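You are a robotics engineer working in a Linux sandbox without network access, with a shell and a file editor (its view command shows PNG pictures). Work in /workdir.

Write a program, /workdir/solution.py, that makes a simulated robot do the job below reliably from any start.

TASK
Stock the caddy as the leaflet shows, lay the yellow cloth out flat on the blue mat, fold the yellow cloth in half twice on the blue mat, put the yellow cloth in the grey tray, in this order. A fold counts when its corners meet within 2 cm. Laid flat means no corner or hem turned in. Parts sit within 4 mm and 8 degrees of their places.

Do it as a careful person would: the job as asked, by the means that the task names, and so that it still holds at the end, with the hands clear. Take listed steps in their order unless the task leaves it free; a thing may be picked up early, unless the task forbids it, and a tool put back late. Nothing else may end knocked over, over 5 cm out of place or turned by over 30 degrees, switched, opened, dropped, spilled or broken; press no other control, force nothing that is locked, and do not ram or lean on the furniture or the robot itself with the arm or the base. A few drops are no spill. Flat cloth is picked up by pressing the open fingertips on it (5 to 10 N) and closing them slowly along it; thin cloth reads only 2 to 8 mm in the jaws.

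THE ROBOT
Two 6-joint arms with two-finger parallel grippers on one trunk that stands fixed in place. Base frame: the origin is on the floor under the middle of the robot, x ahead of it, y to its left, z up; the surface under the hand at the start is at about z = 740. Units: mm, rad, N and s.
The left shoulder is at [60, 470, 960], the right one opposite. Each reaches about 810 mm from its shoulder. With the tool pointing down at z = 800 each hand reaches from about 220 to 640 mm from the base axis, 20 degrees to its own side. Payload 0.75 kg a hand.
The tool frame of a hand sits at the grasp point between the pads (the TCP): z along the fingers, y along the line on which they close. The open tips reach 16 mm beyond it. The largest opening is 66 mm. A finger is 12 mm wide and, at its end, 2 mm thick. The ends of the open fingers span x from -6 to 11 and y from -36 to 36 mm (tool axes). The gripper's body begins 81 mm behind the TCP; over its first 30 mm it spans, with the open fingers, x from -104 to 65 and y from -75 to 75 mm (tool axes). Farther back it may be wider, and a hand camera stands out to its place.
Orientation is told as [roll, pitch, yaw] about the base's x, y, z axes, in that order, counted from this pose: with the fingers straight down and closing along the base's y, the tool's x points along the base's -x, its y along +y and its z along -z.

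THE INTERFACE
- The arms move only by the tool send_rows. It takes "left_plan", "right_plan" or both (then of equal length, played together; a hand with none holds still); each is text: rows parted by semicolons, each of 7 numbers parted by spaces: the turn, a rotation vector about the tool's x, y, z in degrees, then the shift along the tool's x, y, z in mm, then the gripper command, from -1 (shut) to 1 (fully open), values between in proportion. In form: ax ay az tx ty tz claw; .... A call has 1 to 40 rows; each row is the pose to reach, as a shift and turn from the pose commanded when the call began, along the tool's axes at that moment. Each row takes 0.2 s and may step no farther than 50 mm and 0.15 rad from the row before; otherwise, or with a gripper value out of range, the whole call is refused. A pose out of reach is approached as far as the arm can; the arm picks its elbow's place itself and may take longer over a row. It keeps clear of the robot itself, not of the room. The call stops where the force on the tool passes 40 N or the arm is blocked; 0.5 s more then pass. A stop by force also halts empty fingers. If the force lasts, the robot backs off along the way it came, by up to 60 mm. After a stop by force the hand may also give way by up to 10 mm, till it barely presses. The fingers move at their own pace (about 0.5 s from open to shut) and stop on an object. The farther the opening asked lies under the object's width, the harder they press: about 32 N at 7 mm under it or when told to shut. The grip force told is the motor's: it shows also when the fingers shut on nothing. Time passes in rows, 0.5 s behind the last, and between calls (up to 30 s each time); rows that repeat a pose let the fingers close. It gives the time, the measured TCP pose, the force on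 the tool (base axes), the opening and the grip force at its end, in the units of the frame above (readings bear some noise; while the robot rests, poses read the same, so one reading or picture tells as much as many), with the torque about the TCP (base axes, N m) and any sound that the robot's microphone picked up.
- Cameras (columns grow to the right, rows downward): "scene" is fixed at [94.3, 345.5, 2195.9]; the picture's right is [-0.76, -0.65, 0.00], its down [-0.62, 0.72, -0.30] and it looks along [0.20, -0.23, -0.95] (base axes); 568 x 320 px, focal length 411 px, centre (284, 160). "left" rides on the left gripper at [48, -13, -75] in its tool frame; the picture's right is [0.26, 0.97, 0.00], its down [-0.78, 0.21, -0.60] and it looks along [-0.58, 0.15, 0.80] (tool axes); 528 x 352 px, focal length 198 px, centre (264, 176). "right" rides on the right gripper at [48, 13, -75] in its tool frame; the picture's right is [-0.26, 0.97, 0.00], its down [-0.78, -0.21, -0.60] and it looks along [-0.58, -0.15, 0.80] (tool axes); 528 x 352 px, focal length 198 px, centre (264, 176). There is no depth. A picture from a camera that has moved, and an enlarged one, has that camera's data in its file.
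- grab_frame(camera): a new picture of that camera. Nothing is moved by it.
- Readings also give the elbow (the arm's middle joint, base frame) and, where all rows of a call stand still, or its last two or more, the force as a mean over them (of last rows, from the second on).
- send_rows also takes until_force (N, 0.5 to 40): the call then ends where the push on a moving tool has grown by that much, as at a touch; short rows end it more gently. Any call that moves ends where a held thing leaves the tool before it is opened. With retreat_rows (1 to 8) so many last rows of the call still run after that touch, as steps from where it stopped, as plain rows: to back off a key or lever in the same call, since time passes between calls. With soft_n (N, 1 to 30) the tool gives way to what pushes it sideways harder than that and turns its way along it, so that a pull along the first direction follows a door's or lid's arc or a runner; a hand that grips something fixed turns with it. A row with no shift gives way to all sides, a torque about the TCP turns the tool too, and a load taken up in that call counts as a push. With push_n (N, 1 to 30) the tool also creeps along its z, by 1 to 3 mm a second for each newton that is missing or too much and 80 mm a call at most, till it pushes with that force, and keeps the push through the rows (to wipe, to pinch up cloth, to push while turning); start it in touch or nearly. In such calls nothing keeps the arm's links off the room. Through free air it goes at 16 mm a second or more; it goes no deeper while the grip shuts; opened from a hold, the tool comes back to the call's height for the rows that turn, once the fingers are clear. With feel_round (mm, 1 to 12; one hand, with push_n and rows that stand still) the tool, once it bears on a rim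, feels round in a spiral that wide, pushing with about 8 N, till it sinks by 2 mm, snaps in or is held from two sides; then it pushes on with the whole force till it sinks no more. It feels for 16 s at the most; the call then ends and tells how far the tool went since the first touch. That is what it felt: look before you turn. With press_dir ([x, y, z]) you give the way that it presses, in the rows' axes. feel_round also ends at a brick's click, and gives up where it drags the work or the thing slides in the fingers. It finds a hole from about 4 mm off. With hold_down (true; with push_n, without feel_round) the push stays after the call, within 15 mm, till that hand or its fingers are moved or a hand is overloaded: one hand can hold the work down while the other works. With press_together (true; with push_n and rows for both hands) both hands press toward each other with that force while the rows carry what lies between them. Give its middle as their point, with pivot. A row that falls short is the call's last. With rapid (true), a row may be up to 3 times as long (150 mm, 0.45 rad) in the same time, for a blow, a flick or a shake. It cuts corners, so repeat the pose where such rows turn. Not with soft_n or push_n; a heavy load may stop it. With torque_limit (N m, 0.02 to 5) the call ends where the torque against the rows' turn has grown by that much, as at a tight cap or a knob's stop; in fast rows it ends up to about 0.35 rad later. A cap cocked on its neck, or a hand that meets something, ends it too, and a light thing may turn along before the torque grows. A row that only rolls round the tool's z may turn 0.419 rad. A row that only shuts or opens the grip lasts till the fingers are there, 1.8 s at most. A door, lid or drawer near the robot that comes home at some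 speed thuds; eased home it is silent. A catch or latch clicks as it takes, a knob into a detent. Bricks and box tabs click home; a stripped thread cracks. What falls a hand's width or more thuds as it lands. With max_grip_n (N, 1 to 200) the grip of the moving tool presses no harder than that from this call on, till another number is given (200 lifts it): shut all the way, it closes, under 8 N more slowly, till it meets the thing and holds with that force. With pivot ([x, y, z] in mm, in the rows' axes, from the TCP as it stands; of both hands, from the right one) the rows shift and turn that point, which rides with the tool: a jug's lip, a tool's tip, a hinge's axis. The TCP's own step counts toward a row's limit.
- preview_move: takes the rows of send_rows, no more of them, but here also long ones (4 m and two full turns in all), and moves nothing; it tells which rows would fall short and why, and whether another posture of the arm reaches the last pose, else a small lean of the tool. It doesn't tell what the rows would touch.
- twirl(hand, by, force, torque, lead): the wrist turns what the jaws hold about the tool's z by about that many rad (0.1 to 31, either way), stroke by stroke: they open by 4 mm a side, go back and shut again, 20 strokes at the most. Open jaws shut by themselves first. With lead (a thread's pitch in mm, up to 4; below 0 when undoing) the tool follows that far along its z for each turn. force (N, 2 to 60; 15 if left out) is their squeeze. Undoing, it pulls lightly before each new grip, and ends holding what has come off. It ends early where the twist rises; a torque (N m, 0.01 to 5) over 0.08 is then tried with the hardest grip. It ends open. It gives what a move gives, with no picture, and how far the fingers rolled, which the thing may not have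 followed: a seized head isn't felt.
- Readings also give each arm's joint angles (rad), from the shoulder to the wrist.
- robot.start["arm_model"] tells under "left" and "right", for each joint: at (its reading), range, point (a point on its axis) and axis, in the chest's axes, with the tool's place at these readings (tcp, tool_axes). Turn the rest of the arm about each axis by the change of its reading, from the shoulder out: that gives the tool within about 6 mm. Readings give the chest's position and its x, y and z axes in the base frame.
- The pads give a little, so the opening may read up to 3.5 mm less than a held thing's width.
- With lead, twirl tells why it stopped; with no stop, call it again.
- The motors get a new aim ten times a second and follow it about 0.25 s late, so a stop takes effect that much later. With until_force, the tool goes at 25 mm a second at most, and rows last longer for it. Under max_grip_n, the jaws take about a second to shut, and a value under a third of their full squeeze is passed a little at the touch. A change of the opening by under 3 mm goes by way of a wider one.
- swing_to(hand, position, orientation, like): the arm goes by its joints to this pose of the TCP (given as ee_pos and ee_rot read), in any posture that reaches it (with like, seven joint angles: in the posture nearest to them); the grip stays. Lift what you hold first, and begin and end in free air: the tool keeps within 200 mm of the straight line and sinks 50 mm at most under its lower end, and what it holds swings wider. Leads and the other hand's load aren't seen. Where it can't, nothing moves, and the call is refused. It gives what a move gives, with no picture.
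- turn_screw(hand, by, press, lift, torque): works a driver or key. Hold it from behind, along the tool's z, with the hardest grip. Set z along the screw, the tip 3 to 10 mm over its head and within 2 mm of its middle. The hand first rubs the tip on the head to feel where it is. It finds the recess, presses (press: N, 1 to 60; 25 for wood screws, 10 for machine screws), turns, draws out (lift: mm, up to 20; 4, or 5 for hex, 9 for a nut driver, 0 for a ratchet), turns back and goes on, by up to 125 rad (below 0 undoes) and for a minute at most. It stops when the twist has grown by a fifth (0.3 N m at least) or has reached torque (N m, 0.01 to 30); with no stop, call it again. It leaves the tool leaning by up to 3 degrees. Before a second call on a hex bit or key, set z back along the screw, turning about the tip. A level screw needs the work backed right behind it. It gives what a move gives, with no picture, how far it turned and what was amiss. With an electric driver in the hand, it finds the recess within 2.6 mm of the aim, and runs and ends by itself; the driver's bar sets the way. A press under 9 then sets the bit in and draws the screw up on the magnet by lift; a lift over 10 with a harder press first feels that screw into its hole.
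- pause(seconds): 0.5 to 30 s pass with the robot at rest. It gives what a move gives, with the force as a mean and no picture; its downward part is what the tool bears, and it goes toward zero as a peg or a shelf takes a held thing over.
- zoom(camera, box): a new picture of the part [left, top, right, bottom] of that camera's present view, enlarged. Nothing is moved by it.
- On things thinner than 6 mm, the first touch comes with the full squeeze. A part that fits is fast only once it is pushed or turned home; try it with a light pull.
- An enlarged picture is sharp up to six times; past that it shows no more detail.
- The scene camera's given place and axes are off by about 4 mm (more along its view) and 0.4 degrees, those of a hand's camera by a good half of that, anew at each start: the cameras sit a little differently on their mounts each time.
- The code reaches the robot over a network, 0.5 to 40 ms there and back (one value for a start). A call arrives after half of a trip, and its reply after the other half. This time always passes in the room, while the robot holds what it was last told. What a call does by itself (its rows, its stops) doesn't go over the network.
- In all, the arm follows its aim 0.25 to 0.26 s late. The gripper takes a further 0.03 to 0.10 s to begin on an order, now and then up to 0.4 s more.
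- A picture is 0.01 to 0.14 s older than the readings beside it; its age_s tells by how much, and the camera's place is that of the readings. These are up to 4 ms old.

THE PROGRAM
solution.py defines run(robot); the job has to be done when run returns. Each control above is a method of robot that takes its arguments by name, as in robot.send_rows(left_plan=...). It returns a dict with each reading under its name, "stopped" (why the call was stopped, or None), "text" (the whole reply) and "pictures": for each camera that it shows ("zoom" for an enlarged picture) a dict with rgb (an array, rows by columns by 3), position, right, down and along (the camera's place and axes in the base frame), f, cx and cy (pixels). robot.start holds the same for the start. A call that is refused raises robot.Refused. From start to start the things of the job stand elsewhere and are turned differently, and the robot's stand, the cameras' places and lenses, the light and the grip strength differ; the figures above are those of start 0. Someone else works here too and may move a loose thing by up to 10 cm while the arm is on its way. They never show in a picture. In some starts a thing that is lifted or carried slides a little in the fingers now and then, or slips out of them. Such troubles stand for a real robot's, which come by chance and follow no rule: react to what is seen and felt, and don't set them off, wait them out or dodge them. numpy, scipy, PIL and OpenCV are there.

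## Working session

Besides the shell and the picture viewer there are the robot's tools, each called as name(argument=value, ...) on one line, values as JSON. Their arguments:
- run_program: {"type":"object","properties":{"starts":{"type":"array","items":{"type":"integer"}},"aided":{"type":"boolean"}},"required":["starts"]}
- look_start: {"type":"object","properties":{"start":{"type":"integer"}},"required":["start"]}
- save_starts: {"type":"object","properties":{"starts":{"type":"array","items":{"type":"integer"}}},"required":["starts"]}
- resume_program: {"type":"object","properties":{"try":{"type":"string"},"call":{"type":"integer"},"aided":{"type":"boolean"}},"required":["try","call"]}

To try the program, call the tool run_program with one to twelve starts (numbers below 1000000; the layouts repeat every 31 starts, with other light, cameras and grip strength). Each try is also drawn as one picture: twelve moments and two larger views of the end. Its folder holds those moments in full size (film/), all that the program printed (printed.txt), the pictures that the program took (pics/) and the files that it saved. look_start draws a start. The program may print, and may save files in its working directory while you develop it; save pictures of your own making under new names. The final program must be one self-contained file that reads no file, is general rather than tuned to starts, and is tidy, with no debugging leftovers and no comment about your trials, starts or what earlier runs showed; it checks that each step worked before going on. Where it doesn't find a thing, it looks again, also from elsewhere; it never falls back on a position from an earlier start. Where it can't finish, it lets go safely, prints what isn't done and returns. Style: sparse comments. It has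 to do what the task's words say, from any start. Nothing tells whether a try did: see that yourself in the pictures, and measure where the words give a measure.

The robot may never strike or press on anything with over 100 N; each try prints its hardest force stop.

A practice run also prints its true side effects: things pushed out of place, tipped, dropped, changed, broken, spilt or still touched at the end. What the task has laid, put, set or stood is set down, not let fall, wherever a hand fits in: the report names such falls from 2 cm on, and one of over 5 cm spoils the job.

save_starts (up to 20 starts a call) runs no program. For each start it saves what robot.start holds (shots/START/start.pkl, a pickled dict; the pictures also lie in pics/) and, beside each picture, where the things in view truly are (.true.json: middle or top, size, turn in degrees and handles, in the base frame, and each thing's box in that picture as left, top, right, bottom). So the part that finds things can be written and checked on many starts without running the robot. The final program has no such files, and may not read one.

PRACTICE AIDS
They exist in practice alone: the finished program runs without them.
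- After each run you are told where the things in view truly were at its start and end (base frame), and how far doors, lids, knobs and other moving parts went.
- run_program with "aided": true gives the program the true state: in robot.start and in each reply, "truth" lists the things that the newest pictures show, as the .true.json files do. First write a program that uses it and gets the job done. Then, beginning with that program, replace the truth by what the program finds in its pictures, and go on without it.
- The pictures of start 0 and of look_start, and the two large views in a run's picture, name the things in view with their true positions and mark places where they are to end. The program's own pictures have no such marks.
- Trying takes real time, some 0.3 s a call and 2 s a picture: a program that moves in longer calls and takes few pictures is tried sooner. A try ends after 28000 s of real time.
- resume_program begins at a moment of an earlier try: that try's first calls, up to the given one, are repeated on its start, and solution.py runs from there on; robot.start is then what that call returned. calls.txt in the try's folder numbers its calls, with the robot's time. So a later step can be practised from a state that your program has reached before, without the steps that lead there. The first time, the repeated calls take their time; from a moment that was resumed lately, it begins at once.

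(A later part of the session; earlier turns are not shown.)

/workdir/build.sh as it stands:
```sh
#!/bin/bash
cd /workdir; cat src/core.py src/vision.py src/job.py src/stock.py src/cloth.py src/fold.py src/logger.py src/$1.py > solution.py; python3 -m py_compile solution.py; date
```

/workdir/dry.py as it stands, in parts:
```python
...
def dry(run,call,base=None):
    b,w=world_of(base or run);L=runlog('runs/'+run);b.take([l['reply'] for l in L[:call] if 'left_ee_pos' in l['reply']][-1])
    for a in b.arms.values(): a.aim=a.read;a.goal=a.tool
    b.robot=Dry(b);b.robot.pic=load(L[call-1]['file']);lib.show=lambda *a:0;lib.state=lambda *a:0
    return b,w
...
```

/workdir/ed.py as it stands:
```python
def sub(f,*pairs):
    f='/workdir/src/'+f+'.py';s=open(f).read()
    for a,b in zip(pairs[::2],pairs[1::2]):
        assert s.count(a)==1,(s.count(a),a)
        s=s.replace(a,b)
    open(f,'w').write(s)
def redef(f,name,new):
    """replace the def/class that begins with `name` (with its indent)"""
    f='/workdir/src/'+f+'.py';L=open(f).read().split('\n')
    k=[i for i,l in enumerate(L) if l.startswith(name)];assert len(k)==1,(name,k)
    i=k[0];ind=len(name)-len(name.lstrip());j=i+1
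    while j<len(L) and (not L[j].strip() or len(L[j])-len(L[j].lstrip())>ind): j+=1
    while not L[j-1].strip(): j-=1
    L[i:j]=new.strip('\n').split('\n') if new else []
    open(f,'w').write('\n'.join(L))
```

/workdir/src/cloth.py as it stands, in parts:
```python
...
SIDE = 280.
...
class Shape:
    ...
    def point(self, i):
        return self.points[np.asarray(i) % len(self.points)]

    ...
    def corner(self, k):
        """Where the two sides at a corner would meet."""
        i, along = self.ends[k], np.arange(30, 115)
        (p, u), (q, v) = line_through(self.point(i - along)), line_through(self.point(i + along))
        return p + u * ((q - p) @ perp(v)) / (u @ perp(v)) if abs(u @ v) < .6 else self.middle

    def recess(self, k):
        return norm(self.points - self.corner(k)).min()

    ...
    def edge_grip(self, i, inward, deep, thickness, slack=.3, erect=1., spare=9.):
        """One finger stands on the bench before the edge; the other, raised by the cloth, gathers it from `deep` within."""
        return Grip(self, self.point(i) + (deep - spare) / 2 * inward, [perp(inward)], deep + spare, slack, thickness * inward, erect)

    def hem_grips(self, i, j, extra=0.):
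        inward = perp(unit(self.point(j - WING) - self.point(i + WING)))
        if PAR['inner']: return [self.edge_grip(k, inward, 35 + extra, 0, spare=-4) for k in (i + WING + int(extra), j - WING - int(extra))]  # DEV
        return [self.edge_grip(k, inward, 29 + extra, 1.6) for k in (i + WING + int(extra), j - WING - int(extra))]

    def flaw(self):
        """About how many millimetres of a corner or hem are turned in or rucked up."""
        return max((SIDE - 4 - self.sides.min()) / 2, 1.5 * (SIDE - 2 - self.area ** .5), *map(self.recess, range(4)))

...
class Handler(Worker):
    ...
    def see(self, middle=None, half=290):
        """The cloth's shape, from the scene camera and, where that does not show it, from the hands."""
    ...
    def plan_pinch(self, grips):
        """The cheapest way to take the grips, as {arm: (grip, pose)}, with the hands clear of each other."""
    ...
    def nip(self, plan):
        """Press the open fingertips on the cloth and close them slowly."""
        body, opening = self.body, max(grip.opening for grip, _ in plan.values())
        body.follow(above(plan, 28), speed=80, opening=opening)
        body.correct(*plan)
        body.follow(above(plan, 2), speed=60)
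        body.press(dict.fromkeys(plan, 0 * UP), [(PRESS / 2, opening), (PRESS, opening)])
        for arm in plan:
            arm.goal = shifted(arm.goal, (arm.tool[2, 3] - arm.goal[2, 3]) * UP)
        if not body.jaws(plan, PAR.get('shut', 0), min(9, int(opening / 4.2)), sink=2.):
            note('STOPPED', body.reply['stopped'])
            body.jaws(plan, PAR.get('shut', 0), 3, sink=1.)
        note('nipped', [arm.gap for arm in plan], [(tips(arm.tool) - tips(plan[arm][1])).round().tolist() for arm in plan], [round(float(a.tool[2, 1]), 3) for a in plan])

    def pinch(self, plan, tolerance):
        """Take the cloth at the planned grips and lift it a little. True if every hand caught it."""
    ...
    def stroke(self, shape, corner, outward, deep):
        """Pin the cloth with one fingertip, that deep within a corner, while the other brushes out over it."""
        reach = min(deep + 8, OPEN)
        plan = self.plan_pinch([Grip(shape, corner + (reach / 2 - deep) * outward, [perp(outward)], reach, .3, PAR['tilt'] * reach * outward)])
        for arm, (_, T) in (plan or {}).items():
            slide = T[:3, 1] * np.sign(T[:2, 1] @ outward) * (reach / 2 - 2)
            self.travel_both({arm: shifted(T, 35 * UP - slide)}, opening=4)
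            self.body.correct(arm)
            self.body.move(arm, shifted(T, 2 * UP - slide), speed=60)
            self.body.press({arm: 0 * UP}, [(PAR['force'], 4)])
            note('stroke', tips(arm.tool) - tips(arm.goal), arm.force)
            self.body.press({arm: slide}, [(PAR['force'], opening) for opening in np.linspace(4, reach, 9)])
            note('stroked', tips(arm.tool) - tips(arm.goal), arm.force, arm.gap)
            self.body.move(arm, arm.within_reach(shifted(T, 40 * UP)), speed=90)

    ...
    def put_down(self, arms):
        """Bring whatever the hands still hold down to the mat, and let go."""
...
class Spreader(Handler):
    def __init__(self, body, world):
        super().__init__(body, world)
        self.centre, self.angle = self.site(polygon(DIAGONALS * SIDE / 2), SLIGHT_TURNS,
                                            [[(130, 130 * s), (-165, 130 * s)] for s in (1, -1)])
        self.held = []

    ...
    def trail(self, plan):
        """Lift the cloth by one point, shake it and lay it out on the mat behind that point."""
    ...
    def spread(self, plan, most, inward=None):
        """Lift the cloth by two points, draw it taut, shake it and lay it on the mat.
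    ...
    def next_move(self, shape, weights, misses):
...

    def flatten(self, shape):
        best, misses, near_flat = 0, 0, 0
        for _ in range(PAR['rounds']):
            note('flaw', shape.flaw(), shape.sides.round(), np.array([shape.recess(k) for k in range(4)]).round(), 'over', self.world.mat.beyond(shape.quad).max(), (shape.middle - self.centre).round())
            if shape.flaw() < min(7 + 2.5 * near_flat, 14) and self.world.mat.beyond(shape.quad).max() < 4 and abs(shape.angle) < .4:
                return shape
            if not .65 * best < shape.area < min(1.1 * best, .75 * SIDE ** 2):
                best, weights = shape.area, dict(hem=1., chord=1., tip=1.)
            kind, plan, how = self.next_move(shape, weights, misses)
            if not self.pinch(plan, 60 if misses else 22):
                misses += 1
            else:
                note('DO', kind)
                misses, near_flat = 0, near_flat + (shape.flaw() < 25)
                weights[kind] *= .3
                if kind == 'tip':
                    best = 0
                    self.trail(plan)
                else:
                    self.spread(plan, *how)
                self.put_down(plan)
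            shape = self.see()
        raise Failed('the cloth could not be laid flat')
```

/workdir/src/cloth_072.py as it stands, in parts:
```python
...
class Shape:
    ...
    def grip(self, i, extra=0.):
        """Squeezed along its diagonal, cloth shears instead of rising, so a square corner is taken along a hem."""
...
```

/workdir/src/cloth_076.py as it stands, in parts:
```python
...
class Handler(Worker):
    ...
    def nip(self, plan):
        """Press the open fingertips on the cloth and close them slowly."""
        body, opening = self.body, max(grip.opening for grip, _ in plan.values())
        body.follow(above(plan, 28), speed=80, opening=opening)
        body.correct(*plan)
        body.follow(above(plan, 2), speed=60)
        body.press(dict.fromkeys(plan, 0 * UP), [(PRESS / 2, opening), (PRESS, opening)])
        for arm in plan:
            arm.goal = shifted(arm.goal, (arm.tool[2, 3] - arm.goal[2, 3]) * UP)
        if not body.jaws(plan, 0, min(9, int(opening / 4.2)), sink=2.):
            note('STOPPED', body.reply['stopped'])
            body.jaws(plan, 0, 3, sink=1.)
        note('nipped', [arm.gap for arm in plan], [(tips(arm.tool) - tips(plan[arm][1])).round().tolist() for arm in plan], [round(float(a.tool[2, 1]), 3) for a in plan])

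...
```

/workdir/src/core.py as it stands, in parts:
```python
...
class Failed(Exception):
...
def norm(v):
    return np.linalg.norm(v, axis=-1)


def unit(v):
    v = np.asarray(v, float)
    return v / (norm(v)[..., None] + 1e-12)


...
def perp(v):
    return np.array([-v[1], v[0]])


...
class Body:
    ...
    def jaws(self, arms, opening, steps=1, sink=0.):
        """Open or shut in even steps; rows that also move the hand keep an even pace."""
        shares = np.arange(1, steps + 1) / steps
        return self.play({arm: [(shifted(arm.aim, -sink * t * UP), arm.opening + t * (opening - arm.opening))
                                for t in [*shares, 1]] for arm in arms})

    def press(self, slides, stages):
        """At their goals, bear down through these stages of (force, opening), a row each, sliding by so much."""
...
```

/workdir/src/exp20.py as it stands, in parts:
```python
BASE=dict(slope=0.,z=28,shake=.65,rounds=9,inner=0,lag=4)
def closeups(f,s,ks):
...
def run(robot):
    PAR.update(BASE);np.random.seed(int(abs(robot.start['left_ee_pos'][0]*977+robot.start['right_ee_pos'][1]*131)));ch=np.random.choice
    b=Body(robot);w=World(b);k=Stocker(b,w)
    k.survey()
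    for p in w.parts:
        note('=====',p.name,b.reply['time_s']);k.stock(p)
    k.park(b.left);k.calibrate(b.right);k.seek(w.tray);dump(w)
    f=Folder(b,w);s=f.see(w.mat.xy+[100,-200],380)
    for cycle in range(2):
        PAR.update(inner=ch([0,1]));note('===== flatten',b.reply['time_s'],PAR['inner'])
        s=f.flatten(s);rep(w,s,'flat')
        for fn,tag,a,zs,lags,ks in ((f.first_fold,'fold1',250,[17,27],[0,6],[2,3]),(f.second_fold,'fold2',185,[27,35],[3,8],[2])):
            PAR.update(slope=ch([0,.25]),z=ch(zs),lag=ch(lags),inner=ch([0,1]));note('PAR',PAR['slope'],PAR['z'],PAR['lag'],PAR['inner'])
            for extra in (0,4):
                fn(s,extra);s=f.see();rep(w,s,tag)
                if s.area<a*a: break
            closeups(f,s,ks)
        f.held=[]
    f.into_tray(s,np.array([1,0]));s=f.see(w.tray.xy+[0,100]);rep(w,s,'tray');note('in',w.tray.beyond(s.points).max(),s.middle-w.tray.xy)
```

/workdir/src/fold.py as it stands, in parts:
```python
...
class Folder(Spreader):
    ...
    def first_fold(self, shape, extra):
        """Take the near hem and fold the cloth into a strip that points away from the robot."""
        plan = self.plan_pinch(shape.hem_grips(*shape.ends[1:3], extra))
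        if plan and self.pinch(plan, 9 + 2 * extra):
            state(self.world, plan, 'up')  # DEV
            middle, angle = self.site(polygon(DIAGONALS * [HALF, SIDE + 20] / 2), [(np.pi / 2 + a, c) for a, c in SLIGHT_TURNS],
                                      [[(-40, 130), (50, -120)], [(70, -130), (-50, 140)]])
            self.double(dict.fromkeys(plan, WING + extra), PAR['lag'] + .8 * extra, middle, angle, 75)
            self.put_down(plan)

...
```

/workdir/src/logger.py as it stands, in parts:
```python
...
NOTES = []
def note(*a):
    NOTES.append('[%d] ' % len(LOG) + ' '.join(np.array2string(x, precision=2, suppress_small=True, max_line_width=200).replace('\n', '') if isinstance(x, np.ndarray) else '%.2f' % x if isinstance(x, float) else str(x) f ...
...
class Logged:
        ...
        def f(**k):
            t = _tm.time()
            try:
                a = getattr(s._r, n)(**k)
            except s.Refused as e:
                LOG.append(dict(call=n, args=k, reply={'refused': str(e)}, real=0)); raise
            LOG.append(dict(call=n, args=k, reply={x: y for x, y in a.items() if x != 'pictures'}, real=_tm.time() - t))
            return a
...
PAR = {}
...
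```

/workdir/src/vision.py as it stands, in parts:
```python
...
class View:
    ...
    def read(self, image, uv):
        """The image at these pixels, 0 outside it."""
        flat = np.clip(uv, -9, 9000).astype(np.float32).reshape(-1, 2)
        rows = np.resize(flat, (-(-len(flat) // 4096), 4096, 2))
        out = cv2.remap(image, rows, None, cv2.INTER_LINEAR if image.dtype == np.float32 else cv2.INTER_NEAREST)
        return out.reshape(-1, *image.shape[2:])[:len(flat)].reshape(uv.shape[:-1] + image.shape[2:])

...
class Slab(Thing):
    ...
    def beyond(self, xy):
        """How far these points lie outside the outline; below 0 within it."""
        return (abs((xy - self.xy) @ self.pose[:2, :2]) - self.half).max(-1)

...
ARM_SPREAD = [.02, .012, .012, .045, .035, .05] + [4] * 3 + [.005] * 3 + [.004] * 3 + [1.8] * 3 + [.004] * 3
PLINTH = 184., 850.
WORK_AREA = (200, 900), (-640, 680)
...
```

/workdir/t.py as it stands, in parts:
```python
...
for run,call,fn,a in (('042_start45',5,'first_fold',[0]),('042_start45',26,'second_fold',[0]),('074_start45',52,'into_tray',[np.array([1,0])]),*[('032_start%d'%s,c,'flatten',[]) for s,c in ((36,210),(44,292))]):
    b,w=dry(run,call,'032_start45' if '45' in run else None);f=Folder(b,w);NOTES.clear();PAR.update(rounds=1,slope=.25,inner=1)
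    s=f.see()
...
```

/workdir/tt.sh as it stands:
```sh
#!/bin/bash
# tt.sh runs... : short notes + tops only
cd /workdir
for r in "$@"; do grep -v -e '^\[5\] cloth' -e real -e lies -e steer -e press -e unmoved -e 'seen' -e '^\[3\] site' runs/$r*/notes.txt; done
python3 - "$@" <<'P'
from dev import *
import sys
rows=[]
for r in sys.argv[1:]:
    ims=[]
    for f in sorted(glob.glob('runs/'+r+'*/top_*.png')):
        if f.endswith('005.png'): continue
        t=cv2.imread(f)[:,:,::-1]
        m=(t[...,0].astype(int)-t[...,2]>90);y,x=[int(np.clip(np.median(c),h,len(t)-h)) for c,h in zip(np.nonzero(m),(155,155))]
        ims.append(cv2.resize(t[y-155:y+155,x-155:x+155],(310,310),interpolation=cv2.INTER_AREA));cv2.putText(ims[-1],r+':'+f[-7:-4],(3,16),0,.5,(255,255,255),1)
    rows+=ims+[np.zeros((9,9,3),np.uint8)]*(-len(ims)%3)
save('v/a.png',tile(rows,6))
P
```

```bash
cd /workdir && sed -i 's/(230,230)/(310,310)/' tt.sh; ./tt.sh 078 | cut -c1-150
```

```text
[5] plan 2.25 [('left', [507.0, 102.0], 0, 6, 38), ('right', [516.0, -142.0], 0, 2, 38)]
[12] nipped [2.0, 9.8] [[3.0, -2.0, 2.0], [-3.0, 2.0, -1.0]] [-0.044, 0.045]
[13] up tips [[506, 104, 763], [516, -142, 762]] C [[250, 112, 745], [272, -173, 747], [517, -145, 790], [503, 122, 760]]
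[17] cloth [[ 250  112  745] [ 272 -172  748] [ 542 -146  765] [ 527  125  743]] 0.96 765.00 area 278.53 [277 285 271 273]
[17] ===== [3.84 2.58 1.4  1.03]
[17] plan 2.68 [('left', [517.0, 106.0], 0, 6, 38), ('right', [532.0, -139.0], 0, 6, 38)]
[26] nipped [4.7, 2.0] [[2.0, 1.0, 2.0], [1.0, -2.0, -0.0]] [-0.04, 0.046]
[27] up tips [[518, 100, 778], [538, -138, 776]] C [[275, 109, 745], [301, -177, 747], [538, -146, 793], [517, 114, 776]]
[31] cloth [[ 275  109  745] [ 301 -175  748] [ 562 -148  762] [ 552  121  743]] 0.96 762.00 area 277.83 [277 286 262 270]
[31] ===== [4.65 1.79 1.15 5.93]
[34] stroke [1.83 0.85 1.28] [ 6.4 -4.8 12.2]
[35] stroked [-4.81 -5.69  1.2 ] [-3.6  0.3 12.3] 53.40
[39] stroke [ 0.03 -1.38 -1.31] [ 5.1  4.7 13.9]
[40] stroked [-7.11  4.41 -1.7 ] [-9.2 -2.6 14.2] 53.00
[43] cloth [[ 275  109  745] [ 300 -175  748] [ 574 -155  755] [ 551  122  743]] 0.97 755.00 area 278.70 [276 286 274 279]
[43] ===== [4.03 1.48 1.31 1.09]
[43] plan 1.26 [('left', [298.0, 96.0], 0, 0, 31), ('right', [319.0, -157.0], 0, 0, 31)]
[50] nipped [2.3, 5.1] [[2.0, -0.0, 4.0], [-1.0, -3.0, 1.0]] [0.003, 0.002]
[51] MISSED [0.0, 1.2]
[56] cloth [[ 270  101  747] [ 294 -169  743] [ 567 -156  754] [ 541  122  743]] 0.95 754.00 area 277.08 [271 272 273 280]
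[56] ===== 1 [2.97 3.63 4.85 1.02]
[56] plan 1.23 [('left', [291.0, 89.0], 0, 0, 31), ('right', [318.0, -152.0], 0, 0, 31)]
[64] nipped [1.2, 2.0] [[-0.0, -1.0, 4.0], [1.0, -1.0, 1.0]] [0.002, 0.0]
[65] up tips [[291, 89, 766], [319, -152, 765]] C [[275, 105, 773], [308, -165, 755], [565, -155, 754], [537, 123, 743]]
[69] cloth [[ 259  104  744] [ 288 -171  743] [ 564 -154  754] [ 537  123  743]] 0.97 754.00 area 279.23 [278 277 276 279]
[69] ===== 0 [4.36 0.83 4.84 0.42]
```

View /workdir/v/a.png

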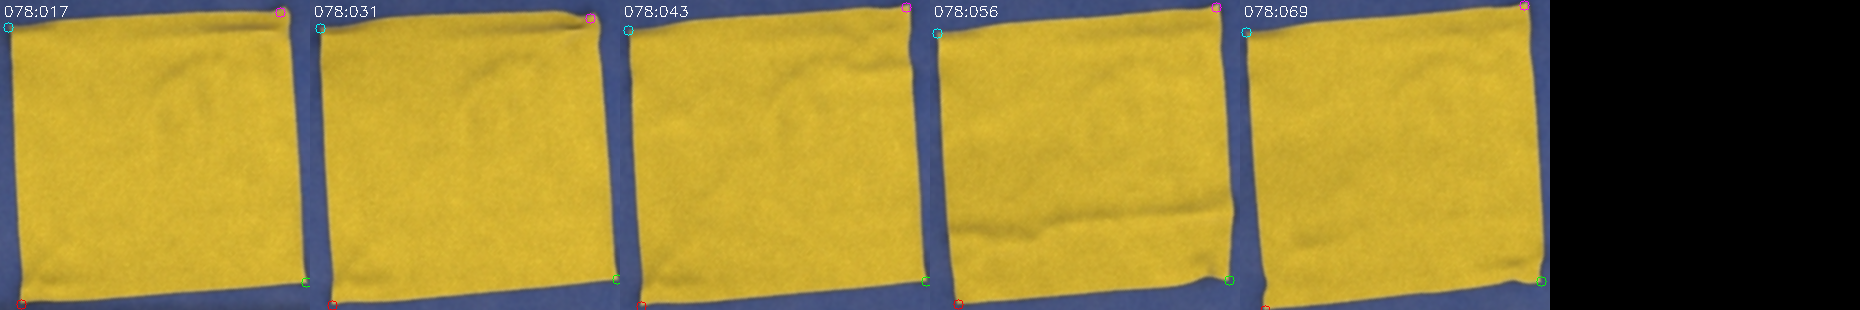

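```bash
cd /workdir; python3 - <<'P'
from ed import *
redef('cloth','    def hem_grips(','''
    def hem_grips(self, i, j, extra=0.):
        WING = PAR['wing']  # DEV
        inward = perp(unit(self.point(j - WING) - self.point(i + WING)))
        return [self.edge_grip(k, inward, 29 + extra, 1.6) for k in (i + WING + int(extra), j - WING - int(extra))]
''')
redef('cloth','    def flaw(','''
    def rucks(self):
        """About how many millimetres a hem is turned in or rucked up."""
        corners = np.array([self.corner(k) for k in range(4)])
        return max((SIDE - 4 - norm(corners - np.roll(corners, 1, 0)).min()) / 2, 1.5 * (SIDE - 3 - self.area ** .5))

    def flaw(self):
        return max(self.rucks(), *map(self.recess, range(4)))
''')
redef('cloth','    def flatten(','''
    def well_placed(self, shape):
        return (self.world.mat.beyond(shape.quad).max() < 4 and abs(shape.angle) < .4
                and self.plan_pinch(shape.hem_grips(*shape.ends[1:3])))

    def smooth_corners(self, shape):
        blunt = [k for k in range(4) if shape.recess(k) > 7]
        for k in blunt:
            self.stroke(shape, shape.corner(k), unit(shape.corner(k) - shape.middle), max(40, 2 * shape.recess(k) + 14))
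        return self.see() if blunt else shape

    def flatten(self, shape):
        best, misses, near_flat = 0, 0, 0
        for _ in range(PAR['rounds']):
            tell_flaw(self, shape)  # DEV
            limit = min(7 + 3 * near_flat, 16)
            if shape.rucks() < limit and self.well_placed(shape):
                before = shape  # DEV
                shape = self.smooth_corners(shape)
                if shape is not before: note('DO', 'stroke'); tell_flaw(self, shape)  # DEV
                if shape.flaw() < limit + 1:
                    return shape
            if not .65 * best < shape.area < min(1.1 * best, .75 * SIDE ** 2):
                best, weights = shape.area, dict(hem=1., chord=1., tip=1.)
            kind, plan, how = self.next_move(shape, weights, misses)
            if not self.pinch(plan, 60 if misses else 22):
                misses += 1
            else:
                note('DO', kind)
                misses, near_flat = 0, near_flat + (shape.rucks() < 25)
                weights[kind] *= .3
                if kind == 'tip':
                    best = 0
                    self.trail(plan)
                else:
                    self.spread(plan, *how)
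                self.put_down(plan)
            shape = self.see()
        raise Failed('the cloth could not be laid flat')
''')
sub('cloth',"PAR['tilt'] * reach",".06 * reach","[(PAR['force'], 4)]","[(7, 4)]","[(PAR['force'], opening) for","[(7, opening) for","self.body.press({arm: slide},","self.body.press({arm: 1.2 * slide},",
"body.jaws(plan, PAR.get('shut', 0), min(9,","body.jaws(plan, 0, min(9,","body.jaws(plan, PAR.get('shut', 0), 3, sink=1.)","body.jaws(plan, 0, 3, sink=1.)")
sub('fold',"dict.fromkeys(plan, WING + extra)","{arm: abs(grip.ways[0] @ (shape.corner(k) - grip.xy)) for k, (arm, (grip, _)) in zip((1, 2), plan.items())}")
P
cat >> src/logger.py <<'P'
def tell_flaw(f, s): note('flaw', s.rucks(), s.sides.round(), np.array([s.recess(k) for k in range(4)]).round(), 'over', f.world.mat.beyond(s.quad).max(), (s.middle - f.centre).round())
P
sed -i "s/inner=0,lag=4/wing=18,lag=4/; s/inner=ch(\[0,1\])/wing=int(ch([18,34]))/g; s/PAR\['inner'\]/PAR['wing']/g" src/exp20.py; sed -i 's/,inner=1//; /^# real sightings/,$d' t.py; python3 t.py 2>&1 | tail -22 | cut -c1-120; ./build.sh exp20
```

```text
---
042_start45
first_fold
---
042_start45
second_fold
[0] plan 16.54 [('left', [284.0, 29.0], 0, 23, 47), ('right', [280.0, -63.0], 0, 6, 47)]
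[0] corners [[271.0, 48.0], [264.0, -90.0]] guess [[345.  56.] [345. -75.]] 130 ['left', 'right']
[0] corners [[271.0, 43.0], [264.0, -90.0]] guess [[271.  48.] [264. -90.]] 131 ['left', 'right']
---
074_start45
into_tray
---
032_start36
flatten
[0] flaw 199.10 [ 99. 275.  57. 262.] [ 1.  8. 31. 31.] over 56.96 [ 30. -86.]
[0] plan 6.20 [('left', [393.0, 29.0], -88, 0, 30), ('right', [491.0, -221.0], -17, 22, 30)]
---
032_start44
flatten
[0] flaw 151.47 [  4. 399.   4. 398.] [59. 59. 59. 59.] over 19.82 [90. 26.]
[0] plan 5.40 [('left', [589.0, 228.0], 0, 11, 30), ('right', [447.0, 49.0], -88, 22, 30)]
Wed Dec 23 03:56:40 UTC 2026
```

```bash
cd /workdir && sed -i 's/(-165, 130 \* s)\] for s/(-182, 130 * s)] for s/' src/cloth.py && python3 - <<'P'
from dry import *
exec(open('src/exp20.py').read());PAR.update(BASE);Folder.unmoved=lambda *a:True
for wing in (18,34):
    b,w=dry('076_start65',306);f=Folder(b,w);NOTES.clear();PAR.update(wing=wing);print(f.centre)
    s=f.see();s=f.flatten(s);f.stroke(s,s.corner(2),unit(s.corner(2)-s.middle),45);f.first_fold(s,0)
    print(*[n[:130] for n in NOTES if any(k in n for k in('plan','corners','flaw','stroke'))],sep='\n')
P
./build.sh exp20
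```

```text
[421.33  -6.67]
[0] flaw -0.45 [278. 282. 273. 276.] [4. 1. 5. 1.] over -27.05 [-24.   0.]
[0] plan 4.85 [('left', [267.0, 117.0], -17, 10, 38), ('right', [271.0, -131.0], 0, 2, 38)]
[0] stroke [-2.29 -3.44 -5.8 ] [0 0 0]
[0] stroked [-2.08 -3.23 -5.03] [0 0 0] 53.00
[0] plan 4.85 [('left', [267.0, 117.0], -17, 10, 38), ('right', [271.0, -131.0], 0, 2, 38)]
[0] corners [[263.0, -150.0], [540.0, -119.0]] guess [[ 261. -101.] [ 546. -101.]] 66 ['left', 'right']
[0] corners [[264.0, -149.0], [536.0, -144.0]] guess [[ 263. -150.] [ 540. -119.]] 44 ['left', 'right']
[421.33  -6.67]
[0] flaw -0.45 [278. 282. 273. 276.] [4. 1. 5. 1.] over -27.05 [-24.   0.]
[0] plan 3.91 [('left', [267.0, 101.0], -8, 16, 38), ('right', [269.0, -115.0], 0, 2, 38)]
[0] stroke [-2.29 -3.44 -5.8 ] [0 0 0]
[0] stroked [-2.08 -3.23 -5.03] [0 0 0] 53.00
[0] plan 3.91 [('left', [267.0, 101.0], -8, 16, 38), ('right', [269.0, -115.0], 0, 2, 38)]
[0] corners [[262.0, -152.0], [545.0, -128.0]] guess [[ 261. -101.] [ 546. -101.]] 101 ['left']
[0] corners [[264.0, -144.0], [531.0, -143.0]] guess [[ 262. -152.] [ 545. -128.]] 158 ['left', 'right']
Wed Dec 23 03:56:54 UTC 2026
```

```bash
cd /workdir && sed -i 's/^PLINTH = 184., 850./PLINTH = 181., 850./' src/vision.py && sed -i 's/(-182, 130 \* s)\] for s/(-190, 130 * s)] for s/' src/cloth.py && ./build.sh exp20
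```

```text
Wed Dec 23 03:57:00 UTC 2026
```

run_program(starts=[64,72,73,74,75,76,77,78,79,80,81,94], aided=true)

```text
start 64: the program ran to its end; ended at 903 s after 542 calls; force stops 0; side effects: none; picture: runs/079_start64/film.png
truly, at the start (base frame, mm): cleaning caddy middle [329.0, 331.0, 757.0], turned 68.0 degrees; alcohol dispenser middle [696.0, 247.0, 789.0], turned 134.0 degrees; flux remover can middle [594.0, 375.0, 802.0], turned 178.0 degrees; lacquer bottle middle [501.0, 251.0, 786.0], turned 137.0 degrees; swab tube middle [398.0, 54.0, 794.0], turned 54.0 degrees; flux bottle middle [547.0, 146.0, 790.0], turned -110.0 degrees; solder tube middle [556.0, -46.0, 782.0], turned -19.0 degrees; yellow cloth middle [630.0, -455.0, 755.0], its own corners [[589.0, -497.0, 740.0], [644.0, -541.0, 755.0], [694.0, -354.0, 741.0], [585.0, -426.0, 741.0]], 25% lying open; blue mat top [425.0, -90.0, 742.0], turned -90.0 degrees; clean tray top [358.0, -425.0, 744.0], turned -90.0 degrees; grey tray middle [358.0, -425.0, 750.0], turned -90.0 degrees
truly, at the end (base frame, mm): cleaning caddy middle [329.0, 331.0, 757.0], turned 68.0 degrees; alcohol dispenser middle [283.0, 285.0, 794.0], turned -172.0 degrees; flux remover can middle [307.0, 349.0, 807.0], turned 102.0 degrees; lacquer bottle middle [330.0, 403.0, 791.0], turned 59.0 degrees; swab tube middle [341.0, 262.0, 797.0], turned 69.0 degrees; flux bottle middle [365.0, 324.0, 795.0], turned -106.0 degrees; solder tube middle [387.0, 378.0, 785.0], turned -33.0 degrees; yellow cloth middle [361.0, -420.0, 756.0], its own corners [[311.0, -274.0, 748.0], [416.0, -392.0, 751.0], [322.0, -583.0, 761.0], [293.0, -320.0, 742.0]], 43% lying open; blue mat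 top [425.0, -90.0, 742.0], turned -90.0 degrees; clean tray top [360.0, -465.0, 744.0], turned -91.0 degrees; grey tray middle [360.0, -465.0, 750.0], turned -91.0 degrees

start 72: the program ran to its end; ended at 855 s after 508 calls; force stops 0; side effects: none; picture: runs/079_start72/film.png
truly, at the start (base frame, mm): cleaning caddy middle [376.0, 188.0, 758.0], turned 84.0 degrees; alcohol dispenser middle [496.0, 259.0, 789.0], turned 85.0 degrees; flux remover can middle [465.0, 361.0, 802.0], turned -80.0 degrees; lacquer bottle middle [290.0, 352.0, 786.0], turned -48.0 degrees; swab tube middle [489.0, 48.0, 794.0], turned 156.0 degrees; flux bottle middle [532.0, 374.0, 790.0], turned 36.0 degrees; solder tube middle [670.0, 302.0, 780.0], turned 67.0 degrees; yellow cloth middle [617.0, -385.0, 755.0], its own corners [[570.0, -421.0, 740.0], [638.0, -447.0, 741.0], [705.0, -300.0, 741.0], [569.0, -328.0, 741.0]], 27% lying open; blue mat top [425.0, -40.0, 742.0], turned -90.0 degrees; clean tray top [358.0, -375.0, 744.0], turned -90.0 degrees; grey tray middle [358.0, -375.0, 750.0], turned -90.0 degrees
truly, at the end (base frame, mm): cleaning caddy middle [375.0, 188.0, 758.0], turned 84.0 degrees; alcohol dispenser middle [343.0, 133.0, 796.0], turned 60.0 degrees; flux remover can middle [349.0, 199.0, 809.0], turned -124.0 degrees; lacquer bottle middle [354.0, 258.0, 791.0], turned -117.0 degrees; swab tube middle [405.0, 125.0, 799.0], turned -174.0 degrees; flux bottle middle [411.0, 193.0, 796.0], turned 39.0 degrees; solder tube middle [417.0, 250.0, 786.0], turned -24.0 degrees; yellow cloth middle [419.0, -69.0, 744.0], its own corners [[289.0, -213.0, 743.0], [553.0, -185.0, 743.0], [549.0, 77.0, 748.0], [295.0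, 61.0, 743.0]], 93% lying open; blue mat top [425.0, -40.0, 742.0], turned -90.0 degrees; clean tray top [358.0, -375.0, 744.0], turned -90.0 degrees; grey tray middle [358.0, -375.0, 750.0], turned -90.0 degrees
<run_path>.Failed: the cloth could not be laid flat

start 73: the program ran to its end; ended at 880 s after 523 calls; force stops 1, the hardest at 40 N; side effects: none; picture: runs/079_start73/film.png
truly, at the start (base frame, mm): cleaning caddy middle [391.0, 364.0, 757.0], turned 171.0 degrees; alcohol dispenser middle [719.0, 277.0, 789.0], turned -162.0 degrees; flux remover can middle [537.0, 216.0, 802.0], turned 12.0 degrees; lacquer bottle middle [538.0, 428.0, 786.0], turned 158.0 degrees; swab tube middle [422.0, 209.0, 792.0], turned 158.0 degrees; flux bottle middle [644.0, 214.0, 790.0], turned 168.0 degrees; solder tube middle [545.0, 351.0, 780.0], turned 97.0 degrees; yellow cloth middle [622.0, -383.0, 756.0], its own corners [[563.0, -408.0, 741.0], [620.0, -468.0, 752.0], [736.0, -325.0, 741.0], [566.0, -347.0, 742.0]], 27% lying open; blue mat top [475.0, -40.0, 742.0], turned -90.0 degrees; clean tray top [408.0, -375.0, 744.0], turned -90.0 degrees; grey tray middle [408.0, -375.0, 750.0], turned -90.0 degrees
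truly, at the end (base frame, mm): cleaning caddy middle [394.0, 363.0, 757.0], turned 171.0 degrees; alcohol dispenser middle [449.0, 327.0, 794.0], turned 163.0 degrees; flux remover can middle [382.0, 336.0, 807.0], turned 17.0 degrees; lacquer bottle middle [325.0, 345.0, 791.0], turned 153.0 degrees; swab tube middle [460.0, 389.0, 797.0], turned 107.0 degrees; flux bottle middle [393.0, 398.0, 795.0], turned 135.0 degrees; solder tube middle [334.0, 408.0, 785.0], turned 98.0 degrees; yellow cloth middle [379.0, -362.0, 751.0], its own corners [[304.0, -322.0, 754.0], [307.0, -309.0, 748.0], [311.0, -314.0, 752.0], [309.0, -325.0, 745.0]], 23% lying open; blue mat top [475.0, -40.0, 742.0], turned -90.0 degrees; clean tray top [408.0, -375.0, 744.0], turned -90.0 degrees; grey tray middle [408.0, -375.0, 750.0], turned -90.0 degrees

start 74: the program ran to its end; ended at 1311 s after 748 calls; force stops 1, the hardest at 40 N; side effects: none; picture: runs/079_start74/film.png
truly, at the start (base frame, mm): cleaning caddy middle [408.0, 172.0, 759.0], turned 61.0 degrees; alcohol dispenser middle [322.0, 373.0, 789.0], turned -158.0 degrees; flux remover can middle [603.0, 480.0, 802.0], turned -138.0 degrees; lacquer bottle middle [726.0, 265.0, 786.0], turned 8.0 degrees; swab tube middle [688.0, 184.0, 792.0], turned -128.0 degrees; flux bottle middle [542.0, 198.0, 790.0], turned 88.0 degrees; solder tube middle [591.0, 240.0, 780.0], turned 151.0 degrees; yellow cloth middle [642.0, -370.0, 755.0], its own corners [[601.0, -399.0, 741.0], [667.0, -452.0, 753.0], [727.0, -295.0, 741.0], [583.0, -342.0, 746.0]], 28% lying open; blue mat top [475.0, -40.0, 742.0], turned -90.0 degrees; clean tray top [408.0, -375.0, 744.0], turned -90.0 degrees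; grey tray middle [408.0, -375.0, 750.0], turned -90.0 degrees
truly, at the end (base frame, mm): cleaning caddy middle [409.0, 171.0, 759.0], turned 61.0 degrees; alcohol dispenser middle [358.0, 132.0, 796.0], turned 171.0 degrees; flux remover can middle [388.0, 191.0, 809.0], turned 136.0 degrees; lacquer bottle middle [417.0, 244.0, 792.0], turned -38.0 degrees; swab tube middle [412.0, 101.0, 800.0], turned 167.0 degrees; flux bottle middle [443.0, 161.0, 797.0], turned 48.0 degrees; solder tube middle [473.0, 213.0, 786.0], turned 142.0 degrees; yellow cloth middle [406.0, -375.0, 749.0], its own corners [[350.0, -304.0, 753.0], [339.0, -339.0, 758.0], [354.0, -314.0, 753.0], [350.0, -315.0, 757.0]], 28% lying open; blue mat top [475.0, -40.0, 742.0], turned -90.0 degrees; clean tray top [408.0, -377.0, 744.0], turned -91.0 degrees; grey tray middle [408.0, -377.0, 750.0], turned -91.0 degrees

start 75: the program ran to its end; ended at 812 s after 496 calls; force stops 0; side effects: none; picture: runs/079_start75/film.png
truly, at the start (base frame, mm): cleaning caddy middle [360.0, 319.0, 758.0], turned 120.0 degrees; alcohol dispenser middle [431.0, 597.0, 789.0], turned -103.0 degrees; flux remover can middle [525.0, 367.0, 802.0], turned 30.0 degrees; lacquer bottle middle [596.0, 516.0, 786.0], turned 160.0 degrees; swab tube middle [506.0, 296.0, 792.0], turned 72.0 degrees; flux bottle middle [621.0, 342.0, 790.0], turned 119.0 degrees; solder tube middle [465.0, 464.0, 780.0], turned 126.0 degrees; yellow cloth middle [608.0, -252.0, 756.0], its own corners [[563.0, -282.0, 741.0], [618.0, -332.0, 752.0], [685.0, -167.0, 741.0], [555.0, -216.0, 741.0]], 26% lying open; blue mat top [425.0, 60.0, 742.0], turned -90.0 degrees; clean tray top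 [358.0, -275.0, 744.0], turned -90.0 degrees; grey tray middle [358.0, -275.0, 750.0], turned -90.0 degrees
truly, at the end (base frame, mm): cleaning caddy middle [361.0, 319.0, 758.0], turned 120.0 degrees; alcohol dispenser middle [368.0, 253.0, 796.0], turned -158.0 degrees; flux remover can middle [333.0, 311.0, 809.0], turned -34.0 degrees; lacquer bottle middle [303.0, 362.0, 792.0], turned 100.0 degrees; swab tube middle [422.0, 287.0, 799.0], turned 111.0 degrees; flux bottle middle [387.0, 342.0, 796.0], turned -160.0 degrees; solder tube middle [358.0, 393.0, 785.0], turned 67.0 degrees; yellow cloth middle [340.0, -288.0, 749.0], its own corners [[251.0, -267.0, 753.0], [324.0, -197.0, 745.0], [251.0, -239.0, 758.0], [255.0, -249.0, 752.0]], 30% lying open; blue mat top [425.0, 60.0, 742.0], turned -90.0 degrees; clean tray top [353.0, -286.0, 744.0], turned -92.0 degrees; grey tray middle [353.0, -286.0, 750.0], turned -92.0 degrees

start 76: the program ran to its end; ended at 583 s after 356 calls; force stops 0; side effects: none; picture: runs/079_start76/film.png
truly, at the start (base frame, mm): cleaning caddy middle [335.0, 417.0, 757.0], turned 80.0 degrees; alcohol dispenser middle [383.0, 232.0, 789.0], turned -150.0 degrees; flux remover can middle [557.0, 330.0, 802.0], turned -53.0 degrees; lacquer bottle middle [452.0, 410.0, 786.0], turned -99.0 degrees; swab tube middle [566.0, 34.0, 794.0], turned 178.0 degrees; flux bottle middle [463.0, 266.0, 790.0], turned -80.0 degrees; solder tube middle [603.0, 207.0, 780.0], turned -58.0 degrees; yellow cloth middle [613.0, -384.0, 758.0], its own corners [[575.0, -414.0, 741.0], [633.0, -459.0, 743.0], [700.0, -308.0, 741.0], [555.0, -353.0, 746.0]], 27% lying open; blue mat top [425.0, -40.0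, 742.0], turned -90.0 degrees; clean tray top [358.0, -375.0, 744.0], turned -90.0 degrees; grey tray middle [358.0, -375.0, 750.0], turned -90.0 degrees
truly, at the end (base frame, mm): cleaning caddy middle [335.0, 417.0, 757.0], turned 80.0 degrees; alcohol dispenser middle [300.0, 361.0, 794.0], turned -137.0 degrees; flux remover can middle [308.0, 429.0, 807.0], turned -107.0 degrees; swab tube middle [361.0, 352.0, 797.0], turned 62.0 degrees; yellow cloth middle [423.0, -26.0, 746.0], its own corners [[302.0, 123.0, 743.0], [304.0, -135.0, 748.0], [512.0, -169.0, 744.0], [547.0, 73.0, 771.0]], 86% lying open; blue mat top [425.0, -40.0, 742.0], turned -90.0 degrees; clean tray top [358.0, -375.0, 744.0], turned -90.0 degrees; grey tray middle [358.0, -375.0, 750.0], turned -90.0 degrees
<run_path>.Failed: the cloth could not be laid flat

start 77: the program ran to its end; ended at 592 s after 363 calls; force stops 0; side effects: none; picture: runs/079_start77/film.png
truly, at the start (base frame, mm): cleaning caddy middle [358.0, 317.0, 757.0], turned -68.0 degrees; alcohol dispenser middle [390.0, 488.0, 789.0], turned 31.0 degrees; flux remover can middle [523.0, 178.0, 804.0], turned -161.0 degrees; lacquer bottle middle [506.0, 268.0, 786.0], turned -18.0 degrees; swab tube middle [640.0, 334.0, 792.0], turned -123.0 degrees; flux bottle middle [454.0, 598.0, 790.0], turned 30.0 degrees; solder tube middle [484.0, 328.0, 780.0], turned -32.0 degrees; yellow cloth middle [599.0, -329.0, 757.0], its own corners [[559.0, -355.0, 740.0], [624.0, -394.0, 754.0], [691.0, -233.0, 741.0], [550.0, -306.0, 744.0]], 22% lying open; blue mat top [425.0, 10.0, 742.0], turned -90.0 degrees; clean tray top [358.0, -325.0, 744.0], turned -90.0 degrees; grey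 tray middle [358.0, -325.0, 750.0], turned -90.0 degrees
truly, at the end (base frame, mm): cleaning caddy middle [359.0, 316.0, 757.0], turned -68.0 degrees; alcohol dispenser middle [362.0, 381.0, 794.0], turned 13.0 degrees; flux remover can middle [389.0, 319.0, 807.0], turned -168.0 degrees; lacquer bottle middle [410.0, 265.0, 791.0], turned 126.0 degrees; swab tube middle [303.0, 358.0, 797.0], turned -103.0 degrees; flux bottle middle [329.0, 296.0, 795.0], turned 40.0 degrees; solder tube middle [351.0, 241.0, 785.0], turned -67.0 degrees; yellow cloth middle [429.0, -29.0, 744.0], its own corners [[291.0, 110.0, 752.0], [533.0, 108.0, 743.0], [543.0, -176.0, 743.0], [294.0, -164.0, 743.0]], 89% lying open; blue mat top [425.0, 10.0, 742.0], turned -90.0 degrees; clean tray top [358.0, -325.0, 744.0], turned -90.0 degrees; grey tray middle [358.0, -325.0, 750.0], turned -90.0 degrees
<run_path>.Failed: the cloth could not be laid flat

start 78: the program ran to its end; ended at 583 s after 351 calls; force stops 0; side effects: none; picture: runs/079_start78/film.png
truly, at the start (base frame, mm): cleaning caddy middle [317.0, 251.0, 757.0], turned -75.0 degrees; alcohol dispenser middle [565.0, 259.0, 789.0], turned 25.0 degrees; flux remover can middle [462.0, 382.0, 802.0], turned -111.0 degrees; lacquer bottle middle [647.0, 182.0, 786.0], turned -179.0 degrees; swab tube middle [506.0, 176.0, 792.0], turned -67.0 degrees; flux bottle middle [435.0, 220.0, 790.0], turned 11.0 degrees; solder tube middle [576.0, 348.0, 780.0], turned 5.0 degrees; yellow cloth middle [633.0, -447.0, 753.0], its own corners [[576.0, -455.0, 740.0], [606.0, -524.0, 748.0], [757.0, -414.0, 741.0], [594.0, -411.0, 744.0]], 27% lying open; blue mat top [425.0, -90.0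, 742.0], turned -90.0 degrees; clean tray top [358.0, -425.0, 744.0], turned -90.0 degrees; grey tray middle [358.0, -425.0, 750.0], turned -90.0 degrees
truly, at the end (base frame, mm): cleaning caddy middle [318.0, 250.0, 757.0], turned -75.0 degrees; alcohol dispenser middle [327.0, 315.0, 794.0], turned 17.0 degrees; flux remover can middle [347.0, 251.0, 807.0], turned -151.0 degrees; lacquer bottle middle [363.0, 193.0, 791.0], turned -76.0 degrees; swab tube middle [266.0, 299.0, 797.0], turned -43.0 degrees; flux bottle middle [286.0, 234.0, 795.0], turned 28.0 degrees; solder tube middle [302.0, 177.0, 785.0], turned -62.0 degrees; yellow cloth middle [447.0, -78.0, 746.0], its own corners [[306.0, -217.0, 749.0], [578.0, -201.0, 762.0], [554.0, 54.0, 743.0], [339.0, 56.0, 742.0]], 90% lying open; blue mat top [425.0, -90.0, 742.0], turned -90.0 degrees; clean tray top [358.0, -425.0, 744.0], turned -90.0 degrees; grey tray middle [358.0, -425.0, 750.0], turned -90.0 degrees
<run_path>.Failed: the cloth could not be laid flat

start 79: the program ran to its end; ended at 626 s after 392 calls; force stops 0; side effects: none; picture: runs/079_start79/film.png
truly, at the start (base frame, mm): cleaning caddy middle [357.0, 138.0, 758.0], turned -87.0 degrees; alcohol dispenser middle [517.0, 249.0, 789.0], turned 45.0 degrees; flux remover can middle [506.0, 18.0, 804.0], turned -148.0 degrees; lacquer bottle middle [538.0, 156.0, 786.0], turned 132.0 degrees; swab tube middle [593.0, 377.0, 792.0], turned -51.0 degrees; flux bottle middle [653.0, 171.0, 790.0], turned 33.0 degrees; solder tube middle [446.0, 397.0, 780.0], turned -171.0 degrees; yellow cloth middle [620.0, -470.0, 755.0], its own corners [[562.0, -480.0, 741.0], [601.0, -548.0, 754.0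], [741.0, -442.0, 741.0], [598.0, -422.0, 741.0]], 26% lying open; blue mat top [425.0, -90.0, 742.0], turned -90.0 degrees; clean tray top [358.0, -425.0, 744.0], turned -90.0 degrees; grey tray middle [358.0, -425.0, 750.0], turned -90.0 degrees
truly, at the end (base frame, mm): cleaning caddy middle [359.0, 132.0, 759.0], turned -85.0 degrees; alcohol dispenser middle [380.0, 195.0, 795.0], turned 32.0 degrees; flux remover can middle [388.0, 128.0, 809.0], turned -176.0 degrees; lacquer bottle middle [393.0, 70.0, 794.0], turned 108.0 degrees; swab tube middle [318.0, 189.0, 798.0], turned -56.0 degrees; flux bottle middle [324.0, 123.0, 797.0], turned 102.0 degrees; solder tube middle [330.0, 64.0, 788.0], turned 113.0 degrees; yellow cloth middle [426.0, -106.0, 744.0], its own corners [[563.0, 37.0, 743.0], [308.0, -1.0, 743.0], [286.0, -247.0, 750.0], [566.0, -242.0, 754.0]], 96% lying open; blue mat top [425.0, -90.0, 742.0], turned -90.0 degrees; clean tray top [358.0, -425.0, 744.0], turned -90.0 degrees; grey tray middle [358.0, -425.0, 750.0], turned -90.0 degrees
<run_path>.Failed: the cloth could not be laid flat

start 80: the program ran to its end; ended at 9 s after 6 calls; force stops 0; side effects: none; picture: runs/079_start80/film.png
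truly, at the start (base frame, mm): cleaning caddy middle [408.0, 450.0, 757.0], turned -71.0 degrees; alcohol dispenser middle [630.0, 523.0, 789.0], turned -150.0 degrees; flux remover can middle [704.0, 309.0, 802.0], turned -93.0 degrees; lacquer bottle middle [317.0, 261.0, 786.0], turned 11.0 degrees; swab tube middle [417.0, 99.0, 794.0], turned -24.0 degrees; flux bottle middle [531.0, 101.0, 792.0], turned -18.0 degrees; solder tube middle [769.0, 362.0, 780.0], turned -66.0 degrees; yellow cloth middle [599.0, -358.0, 756.0], its own corners [[551.0, -399.0, 740.0], [622.0, -437.0, 750.0], [680.0, -252.0, 741.0], [541.0, -348.0, 746.0]], 27% lying open; blue mat top [425.0, 10.0, 742.0], turned -90.0 degrees; clean tray top [358.0, -325.0, 744.0], turned -90.0 degrees; grey tray middle [358.0, -325.0, 750.0], turned -90.0 degrees; leaflet middle [739.0, 44.0, 873.0], turned -89.0 degrees
truly, at the end (base frame, mm): cleaning caddy middle [408.0, 450.0, 757.0], turned -71.0 degrees; alcohol dispenser middle [630.0, 523.0, 789.0], turned -150.0 degrees; flux remover can middle [704.0, 309.0, 802.0], turned -93.0 degrees; lacquer bottle middle [317.0, 261.0, 786.0], turned 11.0 degrees; swab tube middle [417.0, 99.0, 794.0], turned -24.0 degrees; flux bottle middle [531.0, 101.0, 792.0], turned -18.0 degrees; solder tube middle [769.0, 362.0, 780.0], turned -66.0 degrees; yellow cloth middle [599.0, -358.0, 756.0], its own corners [[551.0, -399.0, 740.0], [622.0, -437.0, 750.0], [680.0, -252.0, 741.0], [541.0, -348.0, 746.0]], 27% lying open; blue mat top [425.0, 10.0, 742.0], turned -90.0 degrees; clean tray top [358.0, -325.0, 744.0], turned -90.0 degrees; grey tray middle [358.0, -325.0, 750.0], turned -90.0 degrees
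<run_path>.Failed: the blue mat was not found

start 81: the program ran to its end; ended at 1036 s after 559 calls; force stops 0; side effects: none; picture: runs/079_start81/film.png
truly, at the start (base frame, mm): cleaning caddy middle [357.0, 193.0, 758.0], turned -90.0 degrees; alcohol dispenser middle [500.0, 233.0, 789.0], turned 21.0 degrees; flux remover can middle [635.0, 296.0, 802.0], turned -80.0 degrees; lacquer bottle middle [515.0, 157.0, 786.0], turned -180.0 degrees; swab tube middle [470.0, 350.0, 792.0], turned -146.0 degrees; flux bottle middle [602.0, 183.0, 790.0], turned -152.0 degrees; solder tube middle [331.0, 401.0, 780.0], turned 126.0 degrees; yellow cloth middle [579.0, -457.0, 755.0], its own corners [[561.0, -506.0, 741.0], [599.0, -540.0, 755.0], [650.0, -356.0, 741.0], [531.0, -438.0, 741.0]], 26% lying open; blue mat top [425.0, -90.0, 742.0], turned -90.0 degrees; clean tray top [358.0, -425.0, 744.0], turned -90.0 degrees; grey tray middle [358.0, -425.0, 750.0], turned -90.0 degrees
truly, at the end (base frame, mm): cleaning caddy middle [357.0, 193.0, 758.0], turned -90.0 degrees; alcohol dispenser middle [383.0, 253.0, 794.0], turned 30.0 degrees; flux remover can middle [385.0, 186.0, 809.0], turned -134.0 degrees; lacquer bottle middle [384.0, 128.0, 793.0], turned -57.0 degrees; swab tube middle [320.0, 253.0, 797.0], turned -155.0 degrees; flux bottle middle [322.0, 186.0, 796.0], turned -112.0 degrees; solder tube middle [322.0, 127.0, 787.0], turned 147.0 degrees; yellow cloth middle [350.0, -400.0, 750.0], its own corners [[337.0, -313.0, 742.0], [276.0, -527.0, 758.0], [276.0, -519.0, 764.0], [339.0, -309.0, 741.0]], 45% lying open; blue mat top [425.0, -90.0, 742.0], turned -90.0 degrees; clean tray top [358.0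, -425.0, 744.0], turned -90.0 degrees; grey tray middle [358.0, -425.0, 750.0], turned -90.0 degrees

start 94: the program ran to its end; ended at 906 s after 568 calls; force stops 1, the hardest at 42 N; side effects: none; picture: runs/079_start94/film.png
truly, at the start (base frame, mm): cleaning caddy middle [369.0, 324.0, 757.0], turned -94.0 degrees; alcohol dispenser middle [739.0, 274.0, 789.0], turned 45.0 degrees; flux remover can middle [587.0, 228.0, 802.0], turned 25.0 degrees; lacquer bottle middle [573.0, 461.0, 786.0], turned -49.0 degrees; swab tube middle [653.0, 276.0, 792.0], turned 6.0 degrees; flux bottle middle [327.0, 96.0, 792.0], turned 149.0 degrees; solder tube middle [531.0, 203.0, 780.0], turned 97.0 degrees; yellow cloth middle [639.0, -376.0, 756.0], its own corners [[586.0, -390.0, 740.0], [625.0, -458.0, 751.0], [760.0, -334.0, 741.0], [601.0, -328.0, 741.0]], 28% lying open; blue mat top [475.0, -40.0, 742.0], turned -90.0 degrees; clean tray top [408.0, -375.0, 744.0], turned -90.0 degrees; grey tray middle [408.0, -375.0, 750.0], turned -90.0 degrees
truly, at the end (base frame, mm): cleaning caddy middle [369.0, 324.0, 757.0], turned -94.0 degrees; alcohol dispenser middle [400.0, 382.0, 794.0], turned -13.0 degrees; flux remover can middle [397.0, 314.0, 807.0], turned -20.0 degrees; lacquer bottle middle [393.0, 255.0, 791.0], turned 39.0 degrees; swab tube middle [336.0, 385.0, 797.0], turned 8.0 degrees; flux bottle middle [334.0, 318.0, 795.0], turned -156.0 degrees; solder tube middle [330.0, 260.0, 785.0], turned 119.0 degrees; yellow cloth middle [407.0, -381.0, 749.0], its own corners [[325.0, -331.0, 752.0], [371.0, -306.0, 750.0], [329.0, -332.0, 751.0], [342.0, -325.0, 745.0]], 27% lying open; blue mat top [475.0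, -40.0, 742.0], turned -90.0 degrees; clean tray top [408.0, -375.0, 744.0], turned -90.0 degrees; grey tray middle [408.0, -375.0, 750.0], turned -90.0 degrees
```

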